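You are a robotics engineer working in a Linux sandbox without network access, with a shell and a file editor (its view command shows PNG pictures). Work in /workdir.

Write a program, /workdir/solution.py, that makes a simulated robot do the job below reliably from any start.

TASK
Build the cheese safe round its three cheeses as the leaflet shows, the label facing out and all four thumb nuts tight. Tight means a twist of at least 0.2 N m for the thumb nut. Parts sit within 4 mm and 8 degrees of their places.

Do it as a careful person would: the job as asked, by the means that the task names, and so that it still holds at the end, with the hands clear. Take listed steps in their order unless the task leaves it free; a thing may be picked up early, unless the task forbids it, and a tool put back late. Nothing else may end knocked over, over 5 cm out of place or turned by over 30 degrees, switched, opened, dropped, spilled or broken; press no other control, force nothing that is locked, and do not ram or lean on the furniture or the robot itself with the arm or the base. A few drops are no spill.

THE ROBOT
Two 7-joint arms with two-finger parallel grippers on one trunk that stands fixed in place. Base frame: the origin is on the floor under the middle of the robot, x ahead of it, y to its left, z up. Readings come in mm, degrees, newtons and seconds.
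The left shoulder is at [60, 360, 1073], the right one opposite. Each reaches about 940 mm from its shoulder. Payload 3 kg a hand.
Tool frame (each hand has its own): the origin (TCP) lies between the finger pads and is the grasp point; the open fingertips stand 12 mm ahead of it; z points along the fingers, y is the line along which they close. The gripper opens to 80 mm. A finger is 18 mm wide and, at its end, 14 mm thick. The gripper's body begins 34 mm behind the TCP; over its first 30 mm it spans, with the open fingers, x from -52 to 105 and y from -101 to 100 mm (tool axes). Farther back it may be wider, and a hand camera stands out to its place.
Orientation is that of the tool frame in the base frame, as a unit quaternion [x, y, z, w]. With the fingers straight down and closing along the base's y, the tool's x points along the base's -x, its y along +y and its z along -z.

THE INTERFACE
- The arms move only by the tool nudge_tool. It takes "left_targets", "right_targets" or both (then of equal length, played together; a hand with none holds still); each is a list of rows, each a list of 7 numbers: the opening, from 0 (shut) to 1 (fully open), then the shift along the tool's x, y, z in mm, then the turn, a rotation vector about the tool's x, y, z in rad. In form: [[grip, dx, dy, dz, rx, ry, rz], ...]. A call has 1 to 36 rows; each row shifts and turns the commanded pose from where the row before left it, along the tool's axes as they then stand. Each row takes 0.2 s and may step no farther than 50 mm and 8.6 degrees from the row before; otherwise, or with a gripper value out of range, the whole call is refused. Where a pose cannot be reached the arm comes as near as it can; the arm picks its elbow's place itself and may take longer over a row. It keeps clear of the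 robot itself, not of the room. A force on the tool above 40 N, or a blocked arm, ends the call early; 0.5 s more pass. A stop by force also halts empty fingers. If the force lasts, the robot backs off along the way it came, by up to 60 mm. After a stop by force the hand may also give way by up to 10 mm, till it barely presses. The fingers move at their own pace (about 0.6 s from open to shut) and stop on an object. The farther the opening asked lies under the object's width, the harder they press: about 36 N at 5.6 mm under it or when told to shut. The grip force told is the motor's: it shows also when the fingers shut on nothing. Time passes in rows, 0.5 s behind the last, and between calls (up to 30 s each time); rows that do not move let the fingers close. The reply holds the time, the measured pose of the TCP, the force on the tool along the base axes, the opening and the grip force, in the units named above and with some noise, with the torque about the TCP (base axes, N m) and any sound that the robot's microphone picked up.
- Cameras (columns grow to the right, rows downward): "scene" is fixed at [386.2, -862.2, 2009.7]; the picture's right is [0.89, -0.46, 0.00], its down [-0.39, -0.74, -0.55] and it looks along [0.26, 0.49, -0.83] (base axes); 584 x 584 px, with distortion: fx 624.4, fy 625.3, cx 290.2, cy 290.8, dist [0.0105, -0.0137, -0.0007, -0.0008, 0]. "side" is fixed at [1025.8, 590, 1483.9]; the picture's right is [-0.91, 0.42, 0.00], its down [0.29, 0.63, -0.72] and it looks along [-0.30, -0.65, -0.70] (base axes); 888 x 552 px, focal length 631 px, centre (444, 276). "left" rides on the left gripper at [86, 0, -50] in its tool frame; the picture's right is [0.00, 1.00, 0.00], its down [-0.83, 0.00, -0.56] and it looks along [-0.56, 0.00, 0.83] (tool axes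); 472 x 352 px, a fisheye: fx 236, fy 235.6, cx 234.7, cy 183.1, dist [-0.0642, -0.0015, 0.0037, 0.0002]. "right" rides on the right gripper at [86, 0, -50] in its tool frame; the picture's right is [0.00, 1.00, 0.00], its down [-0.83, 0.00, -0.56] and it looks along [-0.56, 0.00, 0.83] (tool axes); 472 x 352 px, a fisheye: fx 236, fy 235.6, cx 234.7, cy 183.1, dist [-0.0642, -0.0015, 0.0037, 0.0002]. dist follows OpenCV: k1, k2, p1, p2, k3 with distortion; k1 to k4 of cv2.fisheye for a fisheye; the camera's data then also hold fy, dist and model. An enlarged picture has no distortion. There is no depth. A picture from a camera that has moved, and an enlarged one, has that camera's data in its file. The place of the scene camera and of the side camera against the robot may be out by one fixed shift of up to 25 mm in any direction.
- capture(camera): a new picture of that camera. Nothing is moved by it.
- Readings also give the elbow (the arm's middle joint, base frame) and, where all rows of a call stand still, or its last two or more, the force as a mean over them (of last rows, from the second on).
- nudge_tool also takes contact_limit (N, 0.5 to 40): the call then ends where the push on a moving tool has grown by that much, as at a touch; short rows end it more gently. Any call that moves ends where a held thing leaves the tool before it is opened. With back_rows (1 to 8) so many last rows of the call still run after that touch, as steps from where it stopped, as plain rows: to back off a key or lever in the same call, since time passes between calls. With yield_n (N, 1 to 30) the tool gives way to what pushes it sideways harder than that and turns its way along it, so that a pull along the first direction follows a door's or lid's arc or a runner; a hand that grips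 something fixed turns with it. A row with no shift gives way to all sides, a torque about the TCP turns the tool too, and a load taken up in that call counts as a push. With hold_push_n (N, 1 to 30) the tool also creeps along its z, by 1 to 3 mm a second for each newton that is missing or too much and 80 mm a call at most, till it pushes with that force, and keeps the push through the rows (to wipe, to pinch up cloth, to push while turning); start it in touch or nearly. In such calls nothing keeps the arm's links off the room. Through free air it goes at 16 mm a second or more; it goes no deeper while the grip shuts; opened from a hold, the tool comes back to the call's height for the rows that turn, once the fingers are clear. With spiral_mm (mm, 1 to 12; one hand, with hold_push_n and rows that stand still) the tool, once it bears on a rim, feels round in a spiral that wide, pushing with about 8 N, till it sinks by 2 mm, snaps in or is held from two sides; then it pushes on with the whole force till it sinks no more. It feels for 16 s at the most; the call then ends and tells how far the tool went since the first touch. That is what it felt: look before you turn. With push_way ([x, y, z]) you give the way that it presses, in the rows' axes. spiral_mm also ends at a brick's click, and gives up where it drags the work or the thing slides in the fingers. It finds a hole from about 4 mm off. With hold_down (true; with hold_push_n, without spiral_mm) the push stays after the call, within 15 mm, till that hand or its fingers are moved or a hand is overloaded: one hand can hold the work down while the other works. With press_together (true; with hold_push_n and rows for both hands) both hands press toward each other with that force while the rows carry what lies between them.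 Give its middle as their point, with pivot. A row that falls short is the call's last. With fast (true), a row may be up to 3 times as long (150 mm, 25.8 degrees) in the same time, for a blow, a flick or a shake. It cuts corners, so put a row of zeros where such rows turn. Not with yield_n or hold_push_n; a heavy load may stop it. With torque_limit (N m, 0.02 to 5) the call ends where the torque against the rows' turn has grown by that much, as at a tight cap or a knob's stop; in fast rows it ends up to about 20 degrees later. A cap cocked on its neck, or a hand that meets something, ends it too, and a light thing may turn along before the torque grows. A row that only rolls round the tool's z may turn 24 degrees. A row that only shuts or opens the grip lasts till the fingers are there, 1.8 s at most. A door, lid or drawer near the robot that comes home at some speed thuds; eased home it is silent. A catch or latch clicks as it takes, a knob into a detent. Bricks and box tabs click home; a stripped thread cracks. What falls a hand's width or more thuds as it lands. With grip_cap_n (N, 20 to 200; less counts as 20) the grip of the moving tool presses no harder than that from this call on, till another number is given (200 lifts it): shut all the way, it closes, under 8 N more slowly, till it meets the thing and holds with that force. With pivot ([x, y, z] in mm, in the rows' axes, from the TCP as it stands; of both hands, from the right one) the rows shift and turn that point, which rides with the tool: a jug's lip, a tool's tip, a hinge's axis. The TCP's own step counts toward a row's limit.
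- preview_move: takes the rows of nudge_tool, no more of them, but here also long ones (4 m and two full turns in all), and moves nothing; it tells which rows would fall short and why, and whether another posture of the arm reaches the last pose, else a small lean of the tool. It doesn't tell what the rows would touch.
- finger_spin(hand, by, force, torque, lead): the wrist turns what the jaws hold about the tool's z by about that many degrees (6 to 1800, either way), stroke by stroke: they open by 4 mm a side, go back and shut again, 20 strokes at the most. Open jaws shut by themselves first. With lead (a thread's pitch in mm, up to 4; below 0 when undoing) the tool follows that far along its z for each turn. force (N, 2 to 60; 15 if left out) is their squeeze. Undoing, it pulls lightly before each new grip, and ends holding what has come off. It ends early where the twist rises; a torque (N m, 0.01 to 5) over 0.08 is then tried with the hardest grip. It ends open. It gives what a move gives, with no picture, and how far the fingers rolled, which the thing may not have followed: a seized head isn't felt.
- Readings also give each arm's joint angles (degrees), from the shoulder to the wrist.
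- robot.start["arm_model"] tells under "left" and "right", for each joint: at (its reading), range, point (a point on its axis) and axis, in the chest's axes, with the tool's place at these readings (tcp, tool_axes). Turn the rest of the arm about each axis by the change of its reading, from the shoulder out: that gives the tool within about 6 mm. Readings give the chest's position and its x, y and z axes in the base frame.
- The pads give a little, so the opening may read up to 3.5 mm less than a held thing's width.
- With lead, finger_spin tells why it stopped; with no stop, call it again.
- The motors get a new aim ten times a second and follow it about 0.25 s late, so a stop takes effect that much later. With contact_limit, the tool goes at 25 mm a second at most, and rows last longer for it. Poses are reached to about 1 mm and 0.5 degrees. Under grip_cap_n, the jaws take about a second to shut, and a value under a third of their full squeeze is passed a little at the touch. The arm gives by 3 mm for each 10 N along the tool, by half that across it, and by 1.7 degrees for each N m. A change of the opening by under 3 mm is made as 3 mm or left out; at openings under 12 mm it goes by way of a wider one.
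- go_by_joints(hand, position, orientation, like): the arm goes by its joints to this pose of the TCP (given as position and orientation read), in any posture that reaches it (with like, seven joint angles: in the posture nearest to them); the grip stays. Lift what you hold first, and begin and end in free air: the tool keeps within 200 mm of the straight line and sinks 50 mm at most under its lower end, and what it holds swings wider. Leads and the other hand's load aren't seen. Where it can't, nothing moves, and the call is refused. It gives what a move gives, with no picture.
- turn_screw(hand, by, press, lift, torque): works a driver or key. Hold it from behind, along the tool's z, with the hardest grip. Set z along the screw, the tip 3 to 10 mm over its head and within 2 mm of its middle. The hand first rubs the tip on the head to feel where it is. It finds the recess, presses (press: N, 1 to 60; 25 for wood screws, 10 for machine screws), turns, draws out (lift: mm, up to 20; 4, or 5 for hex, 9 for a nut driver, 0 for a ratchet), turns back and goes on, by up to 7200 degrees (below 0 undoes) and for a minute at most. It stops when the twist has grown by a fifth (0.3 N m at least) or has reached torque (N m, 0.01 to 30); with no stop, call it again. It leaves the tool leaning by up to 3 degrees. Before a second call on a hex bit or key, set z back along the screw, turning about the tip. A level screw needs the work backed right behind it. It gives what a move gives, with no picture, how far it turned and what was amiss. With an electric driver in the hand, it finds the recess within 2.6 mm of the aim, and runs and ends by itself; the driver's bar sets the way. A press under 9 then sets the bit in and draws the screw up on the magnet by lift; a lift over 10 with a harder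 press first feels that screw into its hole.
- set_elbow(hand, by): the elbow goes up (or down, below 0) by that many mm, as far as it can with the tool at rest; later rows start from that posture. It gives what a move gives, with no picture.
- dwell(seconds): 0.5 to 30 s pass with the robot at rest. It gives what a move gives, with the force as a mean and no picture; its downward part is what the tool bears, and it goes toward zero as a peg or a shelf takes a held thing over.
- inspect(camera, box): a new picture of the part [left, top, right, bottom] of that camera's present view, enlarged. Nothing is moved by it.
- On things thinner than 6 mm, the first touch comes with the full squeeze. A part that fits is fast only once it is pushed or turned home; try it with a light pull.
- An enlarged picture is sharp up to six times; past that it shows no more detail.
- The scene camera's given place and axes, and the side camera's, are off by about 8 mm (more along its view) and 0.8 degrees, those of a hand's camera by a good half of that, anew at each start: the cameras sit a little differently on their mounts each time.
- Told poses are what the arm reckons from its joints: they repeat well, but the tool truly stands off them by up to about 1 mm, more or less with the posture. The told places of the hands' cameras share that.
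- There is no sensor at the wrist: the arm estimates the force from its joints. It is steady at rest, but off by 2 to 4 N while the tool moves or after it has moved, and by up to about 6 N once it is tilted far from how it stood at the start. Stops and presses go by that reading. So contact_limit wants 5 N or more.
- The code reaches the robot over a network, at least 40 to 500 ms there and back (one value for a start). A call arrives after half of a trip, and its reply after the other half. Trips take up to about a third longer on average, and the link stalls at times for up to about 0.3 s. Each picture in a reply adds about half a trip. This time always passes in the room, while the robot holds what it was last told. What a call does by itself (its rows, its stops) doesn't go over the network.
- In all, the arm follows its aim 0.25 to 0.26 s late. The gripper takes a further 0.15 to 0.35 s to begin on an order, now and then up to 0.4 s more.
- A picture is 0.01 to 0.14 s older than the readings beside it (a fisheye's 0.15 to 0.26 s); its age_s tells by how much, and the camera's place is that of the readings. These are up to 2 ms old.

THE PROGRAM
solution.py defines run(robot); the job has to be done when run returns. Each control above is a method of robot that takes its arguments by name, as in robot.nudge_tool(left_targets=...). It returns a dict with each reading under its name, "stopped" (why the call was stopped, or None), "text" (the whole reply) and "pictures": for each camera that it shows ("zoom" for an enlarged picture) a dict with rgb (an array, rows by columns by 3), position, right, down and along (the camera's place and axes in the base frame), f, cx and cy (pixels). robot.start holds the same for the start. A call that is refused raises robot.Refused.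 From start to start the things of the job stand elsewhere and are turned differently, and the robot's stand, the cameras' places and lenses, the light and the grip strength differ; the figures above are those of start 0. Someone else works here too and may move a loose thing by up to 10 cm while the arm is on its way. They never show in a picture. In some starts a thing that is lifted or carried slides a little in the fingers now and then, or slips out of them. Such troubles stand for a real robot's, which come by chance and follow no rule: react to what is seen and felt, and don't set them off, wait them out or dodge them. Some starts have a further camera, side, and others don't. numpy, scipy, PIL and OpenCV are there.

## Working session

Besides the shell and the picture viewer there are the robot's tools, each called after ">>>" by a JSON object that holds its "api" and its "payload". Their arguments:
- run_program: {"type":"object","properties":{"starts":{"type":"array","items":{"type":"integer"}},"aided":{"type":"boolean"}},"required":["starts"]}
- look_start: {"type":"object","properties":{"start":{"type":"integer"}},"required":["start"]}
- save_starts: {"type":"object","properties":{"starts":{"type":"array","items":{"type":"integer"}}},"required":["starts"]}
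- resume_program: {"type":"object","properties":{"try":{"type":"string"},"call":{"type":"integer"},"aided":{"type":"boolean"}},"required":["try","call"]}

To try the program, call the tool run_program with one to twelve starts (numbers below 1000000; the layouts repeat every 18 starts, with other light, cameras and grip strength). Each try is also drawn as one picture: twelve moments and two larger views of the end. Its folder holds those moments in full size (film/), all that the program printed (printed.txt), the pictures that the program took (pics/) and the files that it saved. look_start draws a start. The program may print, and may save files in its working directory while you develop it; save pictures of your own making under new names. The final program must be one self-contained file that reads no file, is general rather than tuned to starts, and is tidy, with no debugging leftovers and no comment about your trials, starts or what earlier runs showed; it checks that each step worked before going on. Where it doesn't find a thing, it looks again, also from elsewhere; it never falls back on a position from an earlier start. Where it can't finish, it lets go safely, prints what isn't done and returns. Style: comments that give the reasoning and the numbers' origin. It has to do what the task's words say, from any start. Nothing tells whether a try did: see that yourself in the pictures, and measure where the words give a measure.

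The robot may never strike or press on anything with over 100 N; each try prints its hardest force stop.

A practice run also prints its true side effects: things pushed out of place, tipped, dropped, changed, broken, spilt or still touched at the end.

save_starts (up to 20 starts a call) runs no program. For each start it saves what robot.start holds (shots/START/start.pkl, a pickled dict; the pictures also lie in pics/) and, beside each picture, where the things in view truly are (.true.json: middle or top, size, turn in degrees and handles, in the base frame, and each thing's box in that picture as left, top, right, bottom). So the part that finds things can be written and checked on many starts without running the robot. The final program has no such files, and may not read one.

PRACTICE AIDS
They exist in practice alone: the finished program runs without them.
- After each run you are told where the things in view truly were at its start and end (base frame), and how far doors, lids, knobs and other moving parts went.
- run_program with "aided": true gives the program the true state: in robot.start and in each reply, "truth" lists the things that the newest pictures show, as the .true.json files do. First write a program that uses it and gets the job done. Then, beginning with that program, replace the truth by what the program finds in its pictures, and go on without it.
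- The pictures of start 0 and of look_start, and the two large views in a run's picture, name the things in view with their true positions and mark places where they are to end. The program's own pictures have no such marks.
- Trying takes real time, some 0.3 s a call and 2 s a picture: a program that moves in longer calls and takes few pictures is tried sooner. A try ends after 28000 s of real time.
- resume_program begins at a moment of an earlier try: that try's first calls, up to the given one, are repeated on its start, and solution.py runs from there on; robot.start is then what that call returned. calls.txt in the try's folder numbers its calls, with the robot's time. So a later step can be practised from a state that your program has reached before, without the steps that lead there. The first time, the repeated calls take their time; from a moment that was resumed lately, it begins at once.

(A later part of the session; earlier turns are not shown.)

View /tmp/a.png

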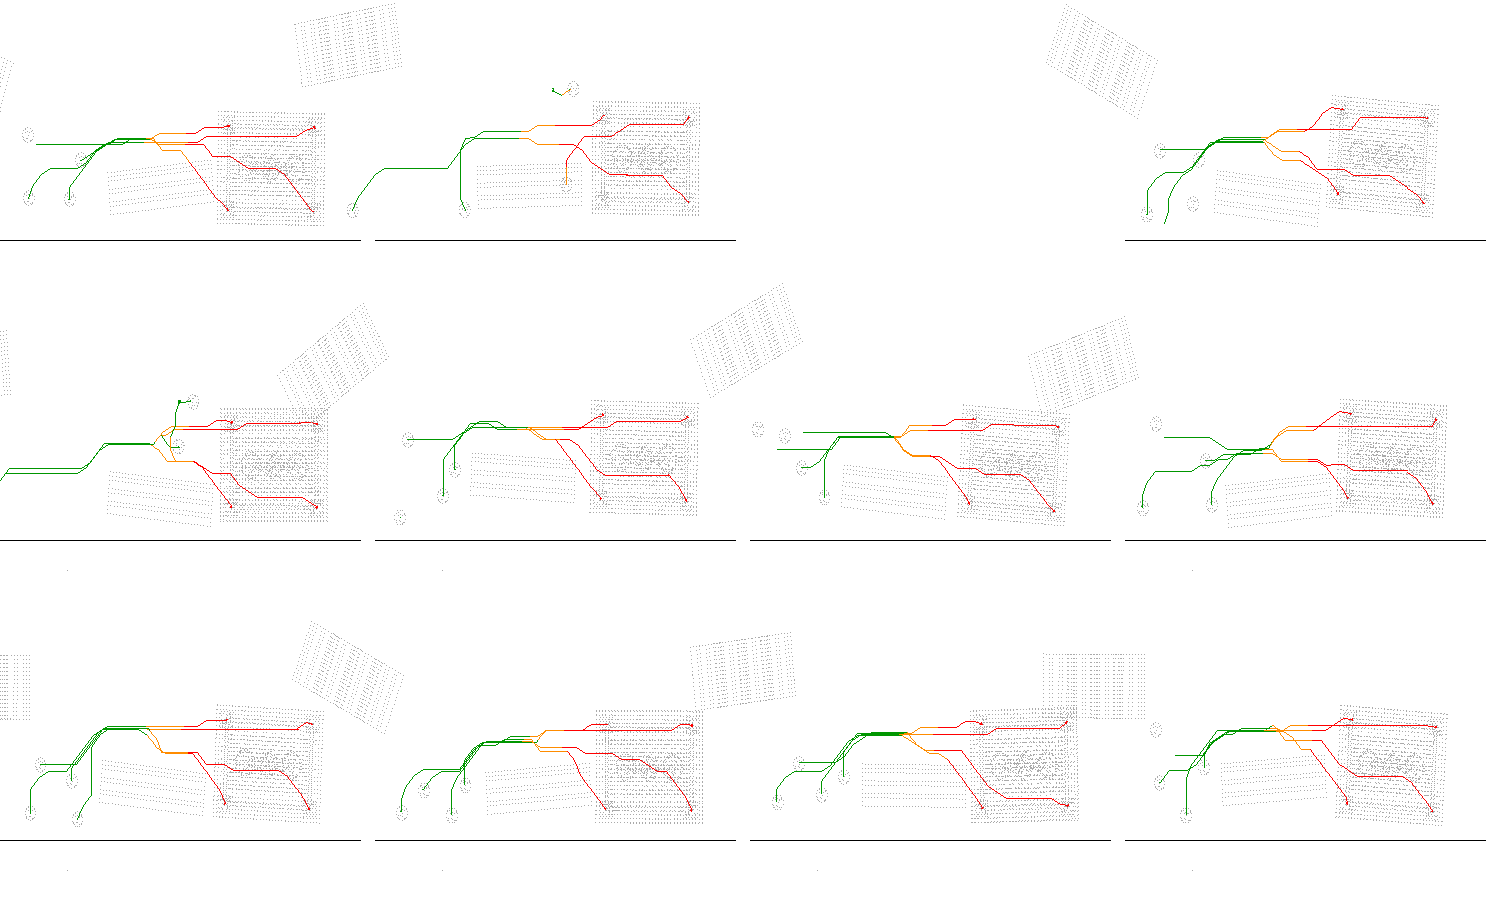

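>>> {"api": "run_program", "payload": {"starts": [83,84,85,86,87,88,89,90,91,92,93,94]}}

```text
start 83: the program ran to its end; ended at 1812 s after 963 calls; force stops 0; side effects: none; picture: runs/024_start83/film.png
truly, at the start (base frame, mm): cheese safe base middle [844.0, -112.0, 823.0], turned -99.0 degrees; grooved post middle [623.0, 128.0, 805.0], turned -59.0 degrees; grooved post middle [616.0, 184.0, 805.0], turned 120.0 degrees; grooved post middle [668.0, 234.0, 805.0], turned 31.0 degrees; grooved post middle [700.0, 347.0, 805.0], turned -164.0 degrees; slatted rack middle [649.0, -458.0, 754.0], turned -89.0 degrees; goat cheese middle [621.0, -176.0, 763.0], turned -95.0 degrees; ashed cheese middle [615.0, -251.0, 772.0], turned -95.0 degrees; washed cheese middle [627.0, -102.0, 766.0], turned -95.0 degrees; long gauze panel middle [871.0, 248.0, 810.0], turned -37.0 degrees; short gauze panel middle [840.0, 207.0, 810.0], turned -37.0 degrees; short gauze panel middle [809.0, 165.0, 810.0], turned -37.0 degrees; labelled gauze panel middle [774.0, 120.0, 810.0], turned -37.0 degrees; cheese safe roof middle [843.0, -446.0, 757.0], turned -96.0 degrees; thumb nut middle [588.0, -7.0, 749.0], turned -91.0 degrees; thumb nut middle [620.0, 47.0, 749.0], turned -69.0 degrees
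truly, at the end (base frame, mm): cheese safe base middle [679.0, -432.0, 823.0], turned -91.0 degrees; grooved post middle [749.0, -528.0, 819.0], turned 90.0 degrees; grooved post middle [751.0, -337.0, 819.0], turned -180.0 degrees; grooved post middle [608.0, -527.0, 819.0], turned -1.0 degrees; grooved post middle [610.0, -336.0, 819.0], turned -89.0 degrees; slatted rack middle [678.0, -431.0, 768.0], turned -91.0 degrees; goat cheese middle [681.0, -379.0, 780.0], turned -91.0 degrees; ashed cheese middle [680.0, -430.0, 789.0], turned -91.0 degrees; washed cheese middle [680.0, -484.0, 783.0], turned -91.0 degrees; long gauze panel middle [750.0, -431.0, 822.0], turned -91.0 degrees; short gauze panel middle [681.0, -336.0, 822.0], turned 179.0 degrees; short gauze panel middle [679.0, -528.0, 822.0], turned 179.0 degrees; labelled gauze panel middle [604.0, -432.0, 822.0], turned -91.0 degrees; cheese safe roof middle [679.0, -432.0, 901.0], turned -91.0 degrees; thumb nut middle [750.0, -338.0, 903.0], turned 13.0 degrees; thumb nut middle [610.0, -336.0, 903.0], turned 106.0 degrees
0 look round 17; 1 clear the roof out of the way 29; 2 bring the base within reach 0; 3 rack 21; 4 slide the base to the work place 14; 5 goat cheese 19; 6 ashed cheese 22; 7 washed cheese 22; 8 post 1 38; Starting the step again: stopped in row 27 (right hand): the held thing left the tool; the commanded pose is now the measured one.
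Starting the step again: stopped in row 9 (right hand): the held thing left the tool; the commanded pose is now the measured one.
9 post 2 176; 10 post 3 57; Starting the step again: stopped in row 18 (right hand): the held thing left the tool; the commanded pose is now the measured one.
11 post 4 158; 12 long panel 63; Starting the step again: stopped in row 6 (right hand): the held thing left the tool; the commanded pose is now the measured one.
13 short panel 346; 14 short panel 64; 15 labelled panel 54; 16 roof 29; 17 nut 1 189; 18 nut 2 114; 19 nut 3 256; 20 nut 4 113; DONE 1812

start 84: the program ran to its end; ended at 1644 s after 787 calls; force stops 0; side effects: none; picture: runs/024_start84/film.png
truly, at the start (base frame, mm): cheese safe base middle [827.0, -116.0, 823.0], turned -80.0 degrees; grooved post middle [692.0, 130.0, 805.0], turned -106.0 degrees; grooved post middle [645.0, 185.0, 805.0], turned 78.0 degrees; grooved post middle [603.0, 247.0, 805.0], turned -17.0 degrees; grooved post middle [668.0, 281.0, 805.0], turned 180.0 degrees; slatted rack middle [638.0, -461.0, 754.0], turned -96.0 degrees; goat cheese middle [618.0, -194.0, 763.0], turned -92.0 degrees; ashed cheese middle [616.0, -269.0, 772.0], turned -92.0 degrees; washed cheese middle [621.0, -119.0, 766.0], turned -92.0 degrees; long gauze panel middle [785.0, 218.0, 810.0], turned 2.0 degrees; short gauze panel middle [787.0, 167.0, 810.0], turned 2.0 degrees; short gauze panel middle [789.0, 115.0, 810.0], turned 2.0 degrees; labelled gauze panel middle [791.0, 57.0, 810.0], turned 2.0 degrees; cheese safe roof middle [859.0, -415.0, 757.0], turned -97.0 degrees; thumb nut middle [615.0, -9.0, 749.0], turned -99.0 degrees; thumb nut middle [621.0, 130.0,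 749.0], turned -96.0 degrees
truly, at the end (base frame, mm): cheese safe base middle [671.0, -454.0, 823.0], turned -93.0 degrees; grooved post middle [736.0, -553.0, 819.0], turned 86.0 degrees; grooved post middle [746.0, -362.0, 819.0], turned 176.0 degrees; grooved post middle [595.0, -545.0, 819.0], turned -3.0 degrees; grooved post middle [606.0, -354.0, 819.0], turned -93.0 degrees; slatted rack middle [670.0, -455.0, 768.0], turned -93.0 degrees; goat cheese middle [675.0, -402.0, 780.0], turned -93.0 degrees; ashed cheese middle [671.0, -453.0, 789.0], turned -90.0 degrees; washed cheese middle [668.0, -506.0, 783.0], turned -93.0 degrees; long gauze panel middle [742.0, -458.0, 822.0], turned -93.0 degrees; short gauze panel middle [665.0, -548.0, 822.0], turned 177.0 degrees; short gauze panel middle [675.0, -358.0, 822.0], turned 177.0 degrees; labelled gauze panel middle [595.0, -449.0, 822.0], turned -93.0 degrees; cheese safe roof middle [671.0, -454.0, 901.0], turned -93.0 degrees; thumb nut middle [736.0, -553.0, 903.0], turned 28.0 degrees; thumb nut middle [607.0, -355.0, 903.0], turned 55.0 degrees
0 look round 23; 1 clear the roof out of the way 32; 2 bring the base within reach 17; 3 rack 29; 4 slide the base to the work place 17; 5 goat cheese 23; 6 ashed cheese 25; 7 washed cheese 31; Starting the step again: stopped in row 4 (left hand): the held thing left the tool; the commanded pose is now the measured one.
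8 post 1 112; Starting the step again: stopped in row 2 (left hand): the held thing left the tool; the commanded pose is now the measured one.
9 post 2 106; 10 post 3 68; 11 post 4 59; Starting the step again: stopped in row 8 (left hand): the held thing left the tool; the commanded pose is now the measured one.
12 long panel 147; 13 short panel 70; Starting the step again: stopped in row 8 (left hand): the held thing left the tool; the commanded pose is now the measured one.
14 short panel 165; 15 labelled panel 68; 16 roof 32; 17 nut 1 145; 18 nut 2 126; 19 nut 3 130; Starting the step again: the nut has left the fingers.
Starting the step again: stopped in row 16 (right hand): the held thing left the tool; the commanded pose is now the measured one.
20 nut 4 211; DONE 1643

start 85: the program ran to its end; ended at 1315 s after 623 calls; force stops 0; side effects: none; picture: runs/024_start85/film.png
truly, at the start (base frame, mm): cheese safe base middle [836.0, -78.0, 823.0], turned -96.0 degrees; grooved post middle [632.0, 123.0, 805.0], turned -81.0 degrees; grooved post middle [622.0, 169.0, 805.0], turned 104.0 degrees; grooved post middle [625.0, 239.0, 805.0], turned -4.0 degrees; grooved post middle [672.0, 317.0, 805.0], turned 176.0 degrees; slatted rack middle [659.0, -440.0, 754.0], turned -97.0 degrees; goat cheese middle [623.0, -211.0, 763.0], turned -92.0 degrees; ashed cheese middle [621.0, -286.0, 772.0], turned -92.0 degrees; washed cheese middle [625.0, -136.0, 766.0], turned -92.0 degrees; long gauze panel middle [793.0, 323.0, 810.0], turned 8.0 degrees; short gauze panel middle [800.0, 272.0, 810.0], turned 8.0 degrees; short gauze panel middle [807.0, 220.0, 810.0], turned 8.0 degrees; labelled gauze panel middle [814.0, 163.0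, 810.0], turned 8.0 degrees; cheese safe roof middle [876.0, -413.0, 757.0], turned -90.0 degrees; thumb nut middle [598.0, -14.0, 749.0], turned -105.0 degrees; thumb nut middle [610.0, 56.0, 749.0], turned -120.0 degrees
truly, at the end (base frame, mm): cheese safe base middle [671.0, -462.0, 823.0], turned -92.0 degrees; grooved post middle [737.0, -560.0, 819.0], turned 88.0 degrees; grooved post middle [744.0, -369.0, 819.0], turned 178.0 degrees; grooved post middle [597.0, -555.0, 819.0], turned -2.0 degrees; grooved post middle [604.0, -364.0, 819.0], turned -92.0 degrees; slatted rack middle [670.0, -463.0, 768.0], turned -92.0 degrees; goat cheese middle [673.0, -410.0, 780.0], turned -92.0 degrees; ashed cheese middle [671.0, -462.0, 789.0], turned -92.0 degrees; washed cheese middle [670.0, -515.0, 783.0], turned -92.0 degrees; long gauze panel middle [741.0, -464.0, 822.0], turned -92.0 degrees; short gauze panel middle [667.0, -558.0, 822.0], turned 178.0 degrees; short gauze panel middle [674.0, -367.0, 822.0], turned 178.0 degrees; labelled gauze panel middle [594.0, -461.0, 822.0], turned -92.0 degrees; cheese safe roof middle [670.0, -462.0, 901.0], turned -92.0 degrees; thumb nut middle [737.0, -559.0, 903.0], turned 21.0 degrees; thumb nut middle [598.0, -554.0, 903.0], turned -41.0 degrees
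0 look round 20; 1 clear the roof out of the way 34; 2 bring the base within reach 15; 3 rack 29; 4 slide the base to the work place 19; 5 goat cheese 22; 6 ashed cheese 29; 7 washed cheese 28; 8 post 1 48; 9 post 2 38; 10 post 3 62; 11 post 4 60; 12 long panel 78; 13 short panel 74; 14 short panel 65; 15 labelled panel 67; 16 roof 32; 17 nut 1 134; 18 nut 2 142; 19 nut 3 139; 20 nut 4 172; DONE 1315

start 86: the program ran to its end; ended at 1227 s after 653 calls; force stops 0; side effects: none; picture: runs/024_start86/film.png
truly, at the start (base frame, mm): cheese safe base middle [820.0, -143.0, 823.0], turned -92.0 degrees; grooved post middle [666.0, 130.0, 805.0], turned -95.0 degrees; grooved post middle [664.0, 189.0, 805.0], turned 103.0 degrees; grooved post middle [612.0, 206.0, 805.0], turned -11.0 degrees; grooved post middle [661.0, 259.0, 805.0], turned -165.0 degrees; slatted rack middle [640.0, -443.0, 754.0], turned -98.0 degrees; goat cheese middle [642.0, -210.0, 763.0], turned -91.0 degrees; ashed cheese middle [641.0, -285.0, 772.0], turned -91.0 degrees; washed cheese middle [643.0, -135.0, 766.0], turned -91.0 degrees; long gauze panel middle [768.0, 189.0, 810.0], turned 35.0 degrees; short gauze panel middle [799.0, 147.0, 810.0], turned 35.0 degrees; short gauze panel middle [829.0, 104.0, 810.0], turned 35.0 degrees; labelled gauze panel middle [862.0, 57.0, 810.0], turned 35.0 degrees; cheese safe roof middle [819.0, -413.0, 757.0], turned -86.0 degrees; thumb nut middle [589.0, -9.0, 749.0], turned -83.0 degrees; thumb nut middle [596.0, 105.0, 749.0], turned -124.0 degrees
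truly, at the end (base frame, mm): cheese safe base middle [671.0, -462.0, 823.0], turned -94.0 degrees; grooved post middle [734.0, -562.0, 819.0], turned 87.0 degrees; grooved post middle [595.0, -552.0, 819.0], turned -4.0 degrees; grooved post middle [748.0, -372.0, 819.0], turned 177.0 degrees; grooved post middle [608.0, -361.0, 819.0], turned -94.0 degrees; slatted rack middle [670.0, -463.0, 768.0], turned -94.0 degrees; goat cheese middle [676.0, -410.0, 780.0], turned -95.0 degrees; ashed cheese middle [673.0, -461.0, 789.0], turned -94.0 degrees; washed cheese middle [669.0, -514.0, 783.0], turned -94.0 degrees; long gauze panel middle [740.0, -467.0, 822.0], turned -94.0 degrees; short gauze panel middle [665.0, -558.0, 822.0], turned 176.0 degrees; short gauze panel middle [677.0, -368.0, 822.0], turned 175.0 degrees; labelled gauze panel middle [597.0, -457.0, 822.0], turned -94.0 degrees; cheese safe roof middle [672.0, -461.0, 901.0], turned -94.0 degrees; thumb nut middle [734.0, -561.0, 903.0], turned 44.0 degrees; thumb nut middle [609.0, -362.0, 903.0], turned -42.0 degrees
0 look round 20; 1 clear the roof out of the way 28; 2 bring the base within reach 0; Starting the step again: stopped in row 7 (right hand): the held thing left the tool; the commanded pose is now the measured one.
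3 rack 59; 4 slide the base to the work place 16; 5 goat cheese 20; 6 ashed cheese 23; 7 washed cheese 22; 8 post 1 39; 9 post 2 37; 10 post 3 58; Starting the step again: stopped in row 10 (left hand): the held thing left the tool; the commanded pose is now the measured one.
11 post 4 87; 12 long panel 61; 13 short panel 65; 14 short panel 59; 15 labelled panel 56; 16 roof 28; 17 nut 1 123; 18 nut 2 124; 19 nut 3 158; 20 nut 4 138; DONE 1227

start 87: the program ran to its end; ended at 2351 s after 1134 calls; force stops 0; side effects: none; picture: runs/024_start87/film.png
truly, at the start (base frame, mm): cheese safe base middle [837.0, -112.0, 823.0], turned -75.0 degrees; grooved post middle [676.0, 63.0, 805.0], turned -108.0 degrees; grooved post middle [622.0, 140.0, 805.0], turned 91.0 degrees; grooved post middle [597.0, 214.0, 805.0], turned -22.0 degrees; grooved post middle [596.0, 272.0, 805.0], turned -176.0 degrees; slatted rack middle [642.0, -468.0, 754.0], turned -75.0 degrees; goat cheese middle [626.0, -170.0, 763.0], turned -91.0 degrees; ashed cheese middle [625.0, -245.0, 772.0], turned -91.0 degrees; washed cheese middle [627.0, -95.0, 766.0], turned -91.0 degrees; long gauze panel middle [858.0, 298.0, 810.0], turned -23.0 degrees; short gauze panel middle [838.0, 250.0, 810.0], turned -23.0 degrees; short gauze panel middle [818.0, 202.0, 810.0], turned -23.0 degrees; labelled gauze panel middle [795.0, 149.0, 810.0], turned -23.0 degrees; cheese safe roof middle [854.0, -431.0, 757.0], turned -86.0 degrees; thumb nut middle [627.0, -3.0, 749.0], turned -82.0 degrees; thumb nut middle [728.0, 61.0, 749.0], turned -65.0 degrees
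truly, at the end (base frame, mm): cheese safe base middle [681.0, -430.0, 823.0], turned -94.0 degrees; grooved post middle [743.0, -531.0, 819.0], turned 86.0 degrees; grooved post middle [757.0, -341.0, 819.0], turned 175.0 degrees; grooved post middle [604.0, -521.0, 819.0], turned -4.0 degrees; grooved post middle [618.0, -330.0, 819.0], turned -95.0 degrees; slatted rack middle [680.0, -431.0, 768.0], turned -94.0 degrees; goat cheese middle [684.0, -378.0, 780.0], turned -127.0 degrees; ashed cheese middle [682.0, -430.0, 789.0], turned -95.0 degrees; washed cheese middle [677.0, -484.0, 783.0], turned -95.0 degrees; long gauze panel middle [750.0, -436.0, 822.0], turned -94.0 degrees; short gauze panel middle [687.0, -335.0, 822.0], turned 176.0 degrees; short gauze panel middle [673.0, -525.0, 822.0], turned 176.0 degrees; labelled gauze panel middle [605.0, -426.0, 822.0], turned -94.0 degrees; cheese safe roof middle [681.0, -431.0, 901.0], turned -95.0 degrees; thumb nut middle [758.0, -341.0, 903.0], turned 11.0 degrees; thumb nut middle [744.0, -530.0, 903.0], turned 27.0 degrees
0 look round 19; 1 clear the roof out of the way 32; 2 bring the base within reach 18; Starting the step again: stopped in row 27 (right hand): the held thing left the tool; the commanded pose is now the measured one.
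3 rack 74; 4 slide the base to the work place 16; Starting the step again: stopped in row 10 (right hand): the held thing left the tool; the commanded pose is now the measured one.
5 goat cheese 76; 6 ashed cheese 20; 7 washed cheese 24; 8 post 1 38; 9 post 2 41; Starting the step again: stopped in row 8 (right hand): the held thing left the tool; the commanded pose is now the measured one.
Starting the step again: stopped in row 11 (right hand): the held thing left the tool; the commanded pose is now the measured one.
10 post 3 210; Starting the step again: stopped in row 5 (right hand): the held thing left the tool; the commanded pose is now the measured one.
11 post 4 108; 12 long panel 70; 13 short panel 71; Starting the step again: stopped in row 6 (right hand): the held thing left the tool; the commanded pose is now the measured one.
Starting the step again: stopped in row 6 (right hand): the held thing left the tool; the commanded pose is now the measured one.
Starting the step again: stopped in row 12 (right hand): the held thing left the tool; the commanded pose is now the measured one.
Starting the step again: a nut lies in the way.
14 short panel 833; 15 labelled panel 65; 16 roof 30; 17 nut 1 125; 18 nut 2 145; Starting the step again: stopped in row 21 (right hand): the held thing left the tool; the commanded pose is now the measured one.
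19 nut 3 157; 20 nut 4 172; DONE 2351

start 88: the program ran to its end; ended at 830 s after 597 calls; force stops 0; side effects: none; picture: runs/024_start88/film.png
truly, at the start (base frame, mm): cheese safe base middle [804.0, -59.0, 823.0], turned -94.0 degrees; grooved post middle [667.0, 111.0, 805.0], turned -108.0 degrees; grooved post middle [589.0, 186.0, 805.0], turned 92.0 degrees; grooved post middle [631.0, 231.0, 805.0], turned 9.0 degrees; grooved post middle [728.0, 277.0, 805.0], turned 179.0 degrees; slatted rack middle [695.0, -462.0, 754.0], turned -89.0 degrees; goat cheese middle [625.0, -179.0, 763.0], turned -87.0 degrees; ashed cheese middle [628.0, -254.0, 772.0], turned -87.0 degrees; washed cheese middle [621.0, -104.0, 766.0], turned -87.0 degrees; long gauze panel middle [889.0, 317.0, 810.0], turned -23.0 degrees; short gauze panel middle [869.0, 269.0, 810.0], turned -23.0 degrees; short gauze panel middle [848.0, 221.0, 810.0], turned -23.0 degrees; labelled gauze panel middle [826.0, 168.0, 810.0], turned -23.0 degrees; cheese safe roof middle [859.0, -368.0, 757.0], turned -95.0 degrees; thumb nut middle [609.0, -15.0, 749.0], turned -71.0 degrees; thumb nut middle [614.0, 90.0, 749.0], turned -61.0 degrees
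truly, at the end (base frame, mm): cheese safe base middle [679.0, -436.0, 823.0], turned -90.0 degrees; grooved post middle [748.0, -531.0, 819.0], turned 88.0 degrees; grooved post middle [750.0, -341.0, 819.0], turned -179.0 degrees; grooved post middle [608.0, -531.0, 819.0], turned -1.0 degrees; grooved post middle [610.0, -340.0, 819.0], turned -90.0 degrees; slatted rack middle [678.0, -437.0, 768.0], turned -90.0 degrees; goat cheese middle [680.0, -385.0, 780.0], turned -91.0 degrees; ashed cheese middle [680.0, -434.0, 789.0], turned -91.0 degrees; washed cheese middle [678.0, -489.0, 783.0], turned -91.0 degrees; long gauze panel middle [792.0, -232.0, 802.0], turned -151.0 degrees; short gauze panel middle [869.0, 268.0, 810.0], turned -23.0 degrees; short gauze panel middle [848.0, 220.0, 810.0], turned -23.0 degrees; labelled gauze panel middle [826.0, 168.0, 810.0], turned -23.0 degrees; cheese safe roof middle [680.0, -691.0, 757.0], turned -180.0 degrees; thumb nut middle [609.0, -15.0, 749.0], turned -71.0 degrees; thumb nut middle [614.0, 90.0, 749.0], turned -61.0 degrees
0 look round 18; 1 clear the roof out of the way 29; 2 bring the base within reach 0; 3 rack 22; 4 slide the base to the work place 15; 5 goat cheese 21; 6 ashed cheese 20; 7 washed cheese 21; 8 post 1 41; 9 post 2 40; 10 post 3 56; 11 post 4 52; Starting the step again: the long panel hangs askew in the fingers.
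Starting the step again: the long panel hangs askew in the fingers.
Starting the step again: the long panel hangs askew in the fingers.
Starting the step again: the long panel hangs askew in the fingers.
Starting the step again: the long panel hangs askew in the fingers.
Starting the step again: the long panel hangs askew in the fingers.
Starting the step again: the long panel hangs askew in the fingers.
Starting the step again: the long panel hangs askew in the fingers.

FAILED long panel Failure('it went wrong eight times')

start 89: the program ran to its end; ended at 1455 s after 758 calls; force stops 0; side effects: none; picture: runs/024_start89/film.png
truly, at the start (base frame, mm): cheese safe base middle [837.0, -76.0, 823.0], turned -82.0 degrees; grooved post middle [616.0, 42.0, 805.0], turned -91.0 degrees; grooved post middle [630.0, 173.0, 805.0], turned 79.0 degrees; grooved post middle [677.0, 172.0, 805.0], turned 26.0 degrees; grooved post middle [686.0, 273.0, 805.0], turned -163.0 degrees; slatted rack middle [644.0, -438.0, 754.0], turned -78.0 degrees; goat cheese middle [639.0, -208.0, 763.0], turned -85.0 degrees; ashed cheese middle [646.0, -283.0, 772.0], turned -85.0 degrees; washed cheese middle [632.0, -134.0, 766.0], turned -85.0 degrees; long gauze panel middle [864.0, 318.0, 810.0], turned -21.0 degrees; short gauze panel middle [845.0, 269.0, 810.0], turned -21.0 degrees; short gauze panel middle [827.0, 221.0, 810.0], turned -21.0 degrees; labelled gauze panel middle [806.0, 167.0, 810.0], turned -21.0 degrees; cheese safe roof middle [866.0, -411.0, 757.0], turned -83.0 degrees; thumb nut middle [620.0, 87.0, 749.0], turned -99.0 degrees; thumb nut middle [619.0, -5.0, 749.0], turned -120.0 degrees
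truly, at the end (base frame, mm): cheese safe base middle [668.0, -457.0, 823.0], turned -92.0 degrees; grooved post middle [734.0, -554.0, 819.0], turned 88.0 degrees; grooved post middle [741.0, -364.0, 819.0], turned 177.0 degrees; grooved post middle [594.0, -550.0, 819.0], turned -2.0 degrees; grooved post middle [600.0, -359.0, 819.0], turned -92.0 degrees; slatted rack middle [667.0, -458.0, 768.0], turned -92.0 degrees; goat cheese middle [670.0, -405.0, 780.0], turned -92.0 degrees; ashed cheese middle [668.0, -456.0, 789.0], turned -92.0 degrees; washed cheese middle [666.0, -509.0, 783.0], turned -92.0 degrees; long gauze panel middle [738.0, -459.0, 822.0], turned 88.0 degrees; short gauze panel middle [670.0, -361.0, 822.0], turned 177.0 degrees; short gauze panel middle [664.0, -552.0, 822.0], turned 178.0 degrees; labelled gauze panel middle [591.0, -454.0, 822.0], turned -92.0 degrees; cheese safe roof middle [668.0, -457.0, 901.0], turned -92.0 degrees; thumb nut middle [735.0, -554.0, 903.0], turned -46.0 degrees; thumb nut middle [595.0, -549.0, 903.0], turned -42.0 degrees
0 look round 18; 1 clear the roof out of the way 28; 2 bring the base within reach 16; Starting the step again: the fingers stopped at 0 mm, not on the rack.
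Starting the step again: the rack isn't where it was.
3 rack 60; 4 slide the base to the work place 16; 5 goat cheese 22; 6 ashed cheese 20; 7 washed cheese 26; Starting the step again: stopped in row 2 (right hand): the held thing left the tool; the commanded pose is now the measured one.
8 post 1 87; 9 post 2 42; 10 post 3 60; 11 post 4 57; Starting the step again: stopped in row 8 (left hand): the held thing left the tool; the commanded pose is now the measured one.
12 long panel 257; 13 short panel 72; 14 short panel 61; 15 labelled panel 57; 16 roof 28; 17 nut 1 122; 18 nut 2 117; 19 nut 3 126; 20 nut 4 154; DONE 1455

start 90: the program ran to its end; ended at 1934 s after 1138 calls; force stops 0; side effects: none; picture: runs/024_start90/film.png
truly, at the start (base frame, mm): cheese safe base middle [801.0, -130.0, 823.0], turned -88.0 degrees; grooved post middle [770.0, 196.0, 805.0], turned -58.0 degrees; grooved post middle [627.0, 131.0, 805.0], turned 57.0 degrees; grooved post middle [747.0, 125.0, 805.0], turned -6.0 degrees; grooved post middle [639.0, 236.0, 805.0], turned -154.0 degrees; slatted rack middle [616.0, -448.0, 754.0], turned -92.0 degrees; goat cheese middle [641.0, -193.0, 763.0], turned -89.0 degrees; ashed cheese middle [642.0, -268.0, 772.0], turned -89.0 degrees; washed cheese middle [639.0, -118.0, 766.0], turned -89.0 degrees; long gauze panel middle [864.0, 286.0, 810.0], turned 9.0 degrees; short gauze panel middle [872.0, 235.0, 810.0], turned 9.0 degrees; short gauze panel middle [880.0, 184.0, 810.0], turned 9.0 degrees; labelled gauze panel middle [888.0, 127.0, 810.0], turned 9.0 degrees; cheese safe roof middle [832.0, -442.0, 757.0], turned -101.0 degrees; thumb nut middle [620.0, -21.0, 749.0], turned -112.0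 degrees; thumb nut middle [599.0, 32.0, 749.0], turned -76.0 degrees
truly, at the end (base frame, mm): cheese safe base middle [674.0, -448.0, 823.0], turned -94.0 degrees; grooved post middle [598.0, -538.0, 819.0], turned -4.0 degrees; grooved post middle [738.0, -548.0, 819.0], turned 86.0 degrees; grooved post middle [750.0, -359.0, 819.0], turned 176.0 degrees; grooved post middle [612.0, -348.0, 819.0], turned -94.0 degrees; slatted rack middle [673.0, -449.0, 768.0], turned -94.0 degrees; goat cheese middle [678.0, -397.0, 780.0], turned -95.0 degrees; ashed cheese middle [675.0, -449.0, 789.0], turned -95.0 degrees; washed cheese middle [670.0, -502.0, 783.0], turned -94.0 degrees; long gauze panel middle [800.0, -169.0, 743.0], turned -38.0 degrees; short gauze panel middle [872.0, 236.0, 810.0], turned 9.0 degrees; short gauze panel middle [880.0, 184.0, 810.0], turned 9.0 degrees; labelled gauze panel middle [889.0, 127.0, 810.0], turned 9.0 degrees; cheese safe roof middle [679.0, -690.0, 757.0], turned 180.0 degrees; thumb nut middle [638.0, -102.0, 757.0], turned -127.0 degrees; thumb nut middle [640.0, 159.0, 749.0], turned 107.0 degrees
0 look round 19; 1 clear the roof out of the way 28; 2 bring the base within reach 0; Starting the step again: stopped in row 7 (right hand): the held thing left the tool; the commanded pose is now the measured one.
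3 rack 61; 4 slide the base to the work place 16; 5 goat cheese 20; 6 ashed cheese 22; 7 washed cheese 25; 8 post 1 40; Starting the step again: stopped in row 5 (right hand): the held thing left the tool; the commanded pose is now the measured one.
Starting the step again: the post isn't where it was.
9 post 2 363; 10 post 3 63; Starting the step again: the post has left the fingers.
11 post 4 104; Starting the step again: stopped in row 11 (right hand): the held thing left the tool; the commanded pose is now the measured one.
Starting the step again: a nut lies in the way.
Starting the step again: a nut lies in the way.
Starting the step again: stopped in row 19 (right hand): the held thing left the tool; the commanded pose is now the measured one.
Starting the step again: stopped in row 16 (right hand): the held thing left the tool; the commanded pose is now the measured one.
Starting the step again: a nut lies in the way.
Starting the step again: a nut lies in the way.
Starting the step again: a nut lies in the way.

FAILED long panel Failure('it went wrong eight times')

start 91: the program ran to its end; ended at 2042 s after 1029 calls; force stops 1, the hardest at 40 N; side effects: none; picture: runs/024_start91/film.png
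truly, at the start (base frame, mm): cheese safe base middle [798.0, -55.0, 823.0], turned -90.0 degrees; grooved post middle [616.0, 107.0, 805.0], turned -80.0 degrees; grooved post middle [681.0, 173.0, 805.0], turned 122.0 degrees; grooved post middle [631.0, 244.0, 805.0], turned -39.0 degrees; grooved post middle [694.0, 360.0, 805.0], turned 169.0 degrees; slatted rack middle [645.0, -477.0, 754.0], turned -111.0 degrees; goat cheese middle [621.0, -172.0, 763.0], turned -88.0 degrees; ashed cheese middle [624.0, -247.0, 772.0], turned -88.0 degrees; washed cheese middle [618.0, -97.0, 766.0], turned -88.0 degrees; long gauze panel middle [863.0, 317.0, 810.0], turned -20.0 degrees; short gauze panel middle [845.0, 268.0, 810.0], turned -20.0 degrees; short gauze panel middle [828.0, 219.0, 810.0], turned -20.0 degrees; labelled gauze panel middle [808.0, 164.0, 810.0], turned -20.0 degrees; cheese safe roof middle [851.0, -362.0, 757.0], turned -77.0 degrees; thumb nut middle [596.0, -27.0, 749.0], turned -92.0 degrees; thumb nut middle [590.0, 47.0, 749.0], turned -59.0 degrees
truly, at the end (base frame, mm): cheese safe base middle [686.0, -439.0, 823.0], turned -91.0 degrees; grooved post middle [754.0, -535.0, 819.0], turned 87.0 degrees; grooved post middle [758.0, -345.0, 819.0], turned 178.0 degrees; grooved post middle [613.0, -533.0, 819.0], turned -1.0 degrees; grooved post middle [618.0, -343.0, 819.0], turned -92.0 degrees; slatted rack middle [685.0, -440.0, 768.0], turned -91.0 degrees; goat cheese middle [688.0, -388.0, 780.0], turned -92.0 degrees; ashed cheese middle [687.0, -440.0, 789.0], turned -92.0 degrees; washed cheese middle [686.0, -493.0, 783.0], turned -91.0 degrees; long gauze panel middle [756.0, -441.0, 822.0], turned -91.0 degrees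; short gauze panel middle [688.0, -343.0, 822.0], turned 179.0 degrees; short gauze panel middle [685.0, -533.0, 822.0], turned 179.0 degrees; labelled gauze panel middle [610.0, -437.0, 822.0], turned -91.0 degrees; cheese safe roof middle [687.0, -441.0, 901.0], turned -91.0 degrees; thumb nut middle [758.0, -346.0, 903.0], turned 11.0 degrees; thumb nut middle [619.0, -342.0, 903.0], turned 28.0 degrees
0 look round 19; 1 clear the roof out of the way 29; 2 bring the base within reach 0; 3 rack 22; 4 slide the base to the work place 16; 5 goat cheese 22; 6 ashed cheese 23; 7 washed cheese 26; 8 post 1 42; Starting the step again: stopped in row 2 (left hand): the held thing left the tool; the commanded pose is now the measured one.
9 post 2 92; 10 post 3 55; 11 post 4 61; 12 long panel 69; Starting the step again: the short panel isn't where it was.
Starting the step again: stopped in row 7 (right hand): the held thing left the tool; the commanded pose is now the measured one.
Starting the step again: stopped in row 10 (right hand): the held thing left the tool; the commanded pose is now the measured one.
13 short panel 563; Starting the step again: the short panel isn't where it was.
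14 short panel 198; Starting the step again: the labelled panel isn't where it was.
Starting the step again: stopped in row 9 (left hand): the held thing left the tool; the commanded pose is now the measured one.
15 labelled panel 243; 16 roof 36; Starting the step again: the nut isn't where it was.
17 nut 1 147; 18 nut 2 114; 19 nut 3 124; 20 nut 4 133; DONE 2042

start 92: the program ran to its end; ended at 1232 s after 567 calls; force stops 0; side effects: none; picture: runs/024_start92/film.png
truly, at the start (base frame, mm): cheese safe base middle [817.0, -90.0, 823.0], turned -93.0 degrees; grooved post middle [682.0, 125.0, 805.0], turned -95.0 degrees; grooved post middle [719.0, 208.0, 805.0], turned 103.0 degrees; grooved post middle [605.0, 259.0, 805.0], turned 19.0 degrees; grooved post middle [773.0, 374.0, 805.0], turned 141.0 degrees; slatted rack middle [644.0, -400.0, 754.0], turned -90.0 degrees; goat cheese middle [621.0, -164.0, 763.0], turned -96.0 degrees; ashed cheese middle [613.0, -239.0, 772.0], turned -96.0 degrees; washed cheese middle [629.0, -90.0, 766.0], turned -96.0 degrees; long gauze panel middle [881.0, 273.0, 810.0], turned -25.0 degrees; short gauze panel middle [859.0, 226.0, 810.0], turned -25.0 degrees; short gauze panel middle [838.0, 178.0, 810.0], turned -25.0 degrees; labelled gauze panel middle [814.0, 126.0, 810.0], turned -25.0 degrees; cheese safe roof middle [839.0, -368.0, 757.0], turned -74.0 degrees; thumb nut middle [612.0, -1.0, 749.0], turned -82.0 degrees; thumb nut middle [594.0, 101.0, 749.0], turned -92.0 degrees
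truly, at the end (base frame, mm): cheese safe base middle [683.0, -431.0, 823.0], turned -95.0 degrees; grooved post middle [744.0, -532.0, 819.0], turned 85.0 degrees; grooved post middle [761.0, -343.0, 819.0], turned 173.0 degrees; grooved post middle [604.0, -519.0, 819.0], turned -6.0 degrees; grooved post middle [623.0, -329.0, 819.0], turned -96.0 degrees; slatted rack middle [682.0, -432.0, 768.0], turned -95.0 degrees; goat cheese middle [688.0, -379.0, 780.0], turned -96.0 degrees; ashed cheese middle [684.0, -430.0, 789.0], turned -96.0 degrees; washed cheese middle [678.0, -485.0, 783.0], turned -96.0 degrees; long gauze panel middle [752.0, -437.0, 822.0], turned 85.0 degrees; short gauze panel middle [863.0, 236.0, 810.0], turned -26.0 degrees; short gauze panel middle [842.0, 191.0, 809.0], turned -26.0 degrees; labelled gauze panel middle [815.0, 138.0, 810.0], turned -26.0 degrees; cheese safe roof middle [680.0, -690.0, 757.0], turned 180.0 degrees; thumb nut middle [617.0, -176.0, 757.0], turned -97.0 degrees; thumb nut middle [610.0, 190.0, 749.0], turned -92.0 degrees
0 look round 24; 1 clear the roof out of the way 36; 2 bring the base within reach 0; 3 rack 28; 4 slide the base to the work place 19; 5 goat cheese 25; 6 ashed cheese 26; 7 washed cheese 28; Starting the step again: stopped in row 18 (right hand): the held thing left the tool; the commanded pose is now the measured one.
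8 post 1 91; 9 post 2 91; 10 post 3 68; Starting the step again: stopped in row 2 (left hand): the held thing left the tool; the commanded pose is now the measured one.
Starting the step again: stopped in row 22 (left hand): the held thing left the tool; the commanded pose is now the measured one.
11 post 4 149; Starting the step again: stopped in row 5 (right hand): the held thing left the tool; the commanded pose is now the measured one.
Starting the step again: stopped in row 8 (right hand): the held thing left the tool; the commanded pose is now the measured one.
12 long panel 564; Starting the step again: the fingers met something on their way round the short panel.
Starting the step again: the short panel isn't where it was.

FAILED short panel Failure("the short panel can't be taken where it is")

start 93: the program ran to its end; ended at 1250 s after 639 calls; force stops 0; side effects: none; picture: runs/024_start93/film.png
truly, at the start (base frame, mm): cheese safe base middle [839.0, -75.0, 823.0], turned -70.0 degrees; grooved post middle [593.0, 106.0, 805.0], turned -66.0 degrees; grooved post middle [704.0, 159.0, 805.0], turned 63.0 degrees; grooved post middle [590.0, 171.0, 805.0], turned -11.0 degrees; grooved post middle [675.0, 240.0, 805.0], turned 156.0 degrees; slatted rack middle [659.0, -440.0, 754.0], turned -94.0 degrees; goat cheese middle [619.0, -204.0, 763.0], turned -96.0 degrees; ashed cheese middle [611.0, -279.0, 772.0], turned -96.0 degrees; washed cheese middle [626.0, -130.0, 766.0], turned -96.0 degrees; long gauze panel middle [833.0, 321.0, 810.0], turned 4.0 degrees; short gauze panel middle [837.0, 269.0, 810.0], turned 4.0 degrees; short gauze panel middle [841.0, 217.0, 810.0], turned 4.0 degrees; labelled gauze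 panel middle [845.0, 160.0, 810.0], turned 4.0 degrees; cheese safe roof middle [851.0, -442.0, 757.0], turned -104.0 degrees; thumb nut middle [604.0, 0.0, 749.0], turned -58.0 degrees; thumb nut middle [593.0, -51.0, 749.0], turned -67.0 degrees
truly, at the end (base frame, mm): cheese safe base middle [672.0, -455.0, 823.0], turned -91.0 degrees; grooved post middle [741.0, -552.0, 819.0], turned 89.0 degrees; grooved post middle [600.0, -550.0, 819.0], turned -1.0 degrees; grooved post middle [744.0, -362.0, 819.0], turned 178.0 degrees; grooved post middle [605.0, -359.0, 819.0], turned -91.0 degrees; slatted rack middle [671.0, -456.0, 768.0], turned -91.0 degrees; goat cheese middle [674.0, -404.0, 780.0], turned -91.0 degrees; ashed cheese middle [673.0, -454.0, 789.0], turned -91.0 degrees; washed cheese middle [672.0, -509.0, 783.0], turned -91.0 degrees; long gauze panel middle [743.0, -457.0, 822.0], turned -91.0 degrees; short gauze panel middle [671.0, -551.0, 822.0], turned 179.0 degrees; short gauze panel middle [675.0, -360.0, 822.0], turned 179.0 degrees; labelled gauze panel middle [596.0, -455.0, 822.0], turned -92.0 degrees; cheese safe roof middle [672.0, -455.0, 901.0], turned -91.0 degrees; thumb nut middle [601.0, -549.0, 903.0], turned 21.0 degrees; thumb nut middle [740.0, -552.0, 903.0], turned 1.0 degrees
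0 look round 18; 1 clear the roof out of the way 31; 2 bring the base within reach 18; 3 rack 26; 4 slide the base to the work place 16; 5 goat cheese 21; 6 ashed cheese 23; 7 washed cheese 23; 8 post 1 39; 9 post 2 41; 10 post 3 55; 11 post 4 56; 12 long panel 70; Starting the step again: the short panel hangs askew in the fingers.
13 short panel 99; Starting the step again: the short panel hangs askew in the fingers.
14 short panel 90; 15 labelled panel 71; 16 roof 31; 17 nut 1 118; 18 nut 2 124; 19 nut 3 119; 20 nut 4 151; DONE 1250

start 94: the program ran to its end; ended at 1300 s after 620 calls; force stops 0; side effects: none; picture: runs/024_start94/film.png
truly, at the start (base frame, mm): cheese safe base middle [819.0, -106.0, 823.0], turned -85.0 degrees; grooved post middle [667.0, 81.0, 805.0], turned -71.0 degrees; grooved post middle [643.0, 143.0, 805.0], turned 111.0 degrees; grooved post middle [595.0, 253.0, 805.0], turned -18.0 degrees; grooved post middle [603.0, 200.0, 805.0], turned 175.0 degrees; slatted rack middle [632.0, -469.0, 754.0], turned -81.0 degrees; goat cheese middle [655.0, -180.0, 763.0], turned -93.0 degrees; ashed cheese middle [651.0, -255.0, 772.0], turned -93.0 degrees; washed cheese middle [660.0, -105.0, 766.0], turned -93.0 degrees; long gauze panel middle [799.0, 309.0, 810.0], turned 32.0 degrees; short gauze panel middle [827.0, 265.0, 810.0], turned 32.0 degrees; short gauze panel middle [855.0, 221.0, 810.0], turned 32.0 degrees; labelled gauze panel middle [885.0, 172.0, 810.0], turned 32.0 degrees; cheese safe roof middle [845.0, -432.0, 757.0], turned -73.0 degrees; thumb nut middle [624.0, -1.0, 749.0], turned -89.0 degrees; thumb nut middle [589.0, 94.0, 749.0], turned -68.0 degrees
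truly, at the end (base frame, mm): cheese safe base middle [673.0, -447.0, 823.0], turned -91.0 degrees; grooved post middle [741.0, -544.0, 819.0], turned 90.0 degrees; grooved post middle [744.0, -354.0, 819.0], turned 179.0 degrees; grooved post middle [604.0, -350.0, 819.0], turned -91.0 degrees; grooved post middle [600.0, -541.0, 819.0], turned -1.0 degrees; slatted rack middle [672.0, -448.0, 768.0], turned -91.0 degrees; goat cheese middle [674.0, -396.0, 780.0], turned -91.0 degrees; ashed cheese middle [673.0, -446.0, 789.0], turned -91.0 degrees; washed cheese middle [672.0, -500.0, 783.0], turned -91.0 degrees; long gauze panel middle [742.0, -449.0, 822.0], turned -91.0 degrees; short gauze panel middle [671.0, -543.0, 822.0], turned 179.0 degrees; short gauze panel middle [674.0, -352.0, 822.0], turned 178.0 degrees; labelled gauze panel middle [596.0, -447.0, 822.0], turned -91.0 degrees; cheese safe roof middle [673.0, -447.0, 901.0], turned -91.0 degrees; thumb nut middle [745.0, -353.0, 903.0], turned 9.0 degrees; thumb nut middle [605.0, -350.0, 903.0], turned 8.0 degrees
0 look round 20; 1 clear the roof out of the way 32; 2 bring the base within reach 0; 3 rack 25; 4 slide the base to the work place 17; 5 goat cheese 22; 6 ashed cheese 21; 7 washed cheese 24; 8 post 1 46; 9 post 2 42; 10 post 3 47; 11 post 4 60; 12 long panel 69; 13 short panel 73; 14 short panel 67; 15 labelled panel 76; 16 roof 36; 17 nut 1 133; 18 nut 2 126; 19 nut 3 151; 20 nut 4 204; DONE 1300
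```

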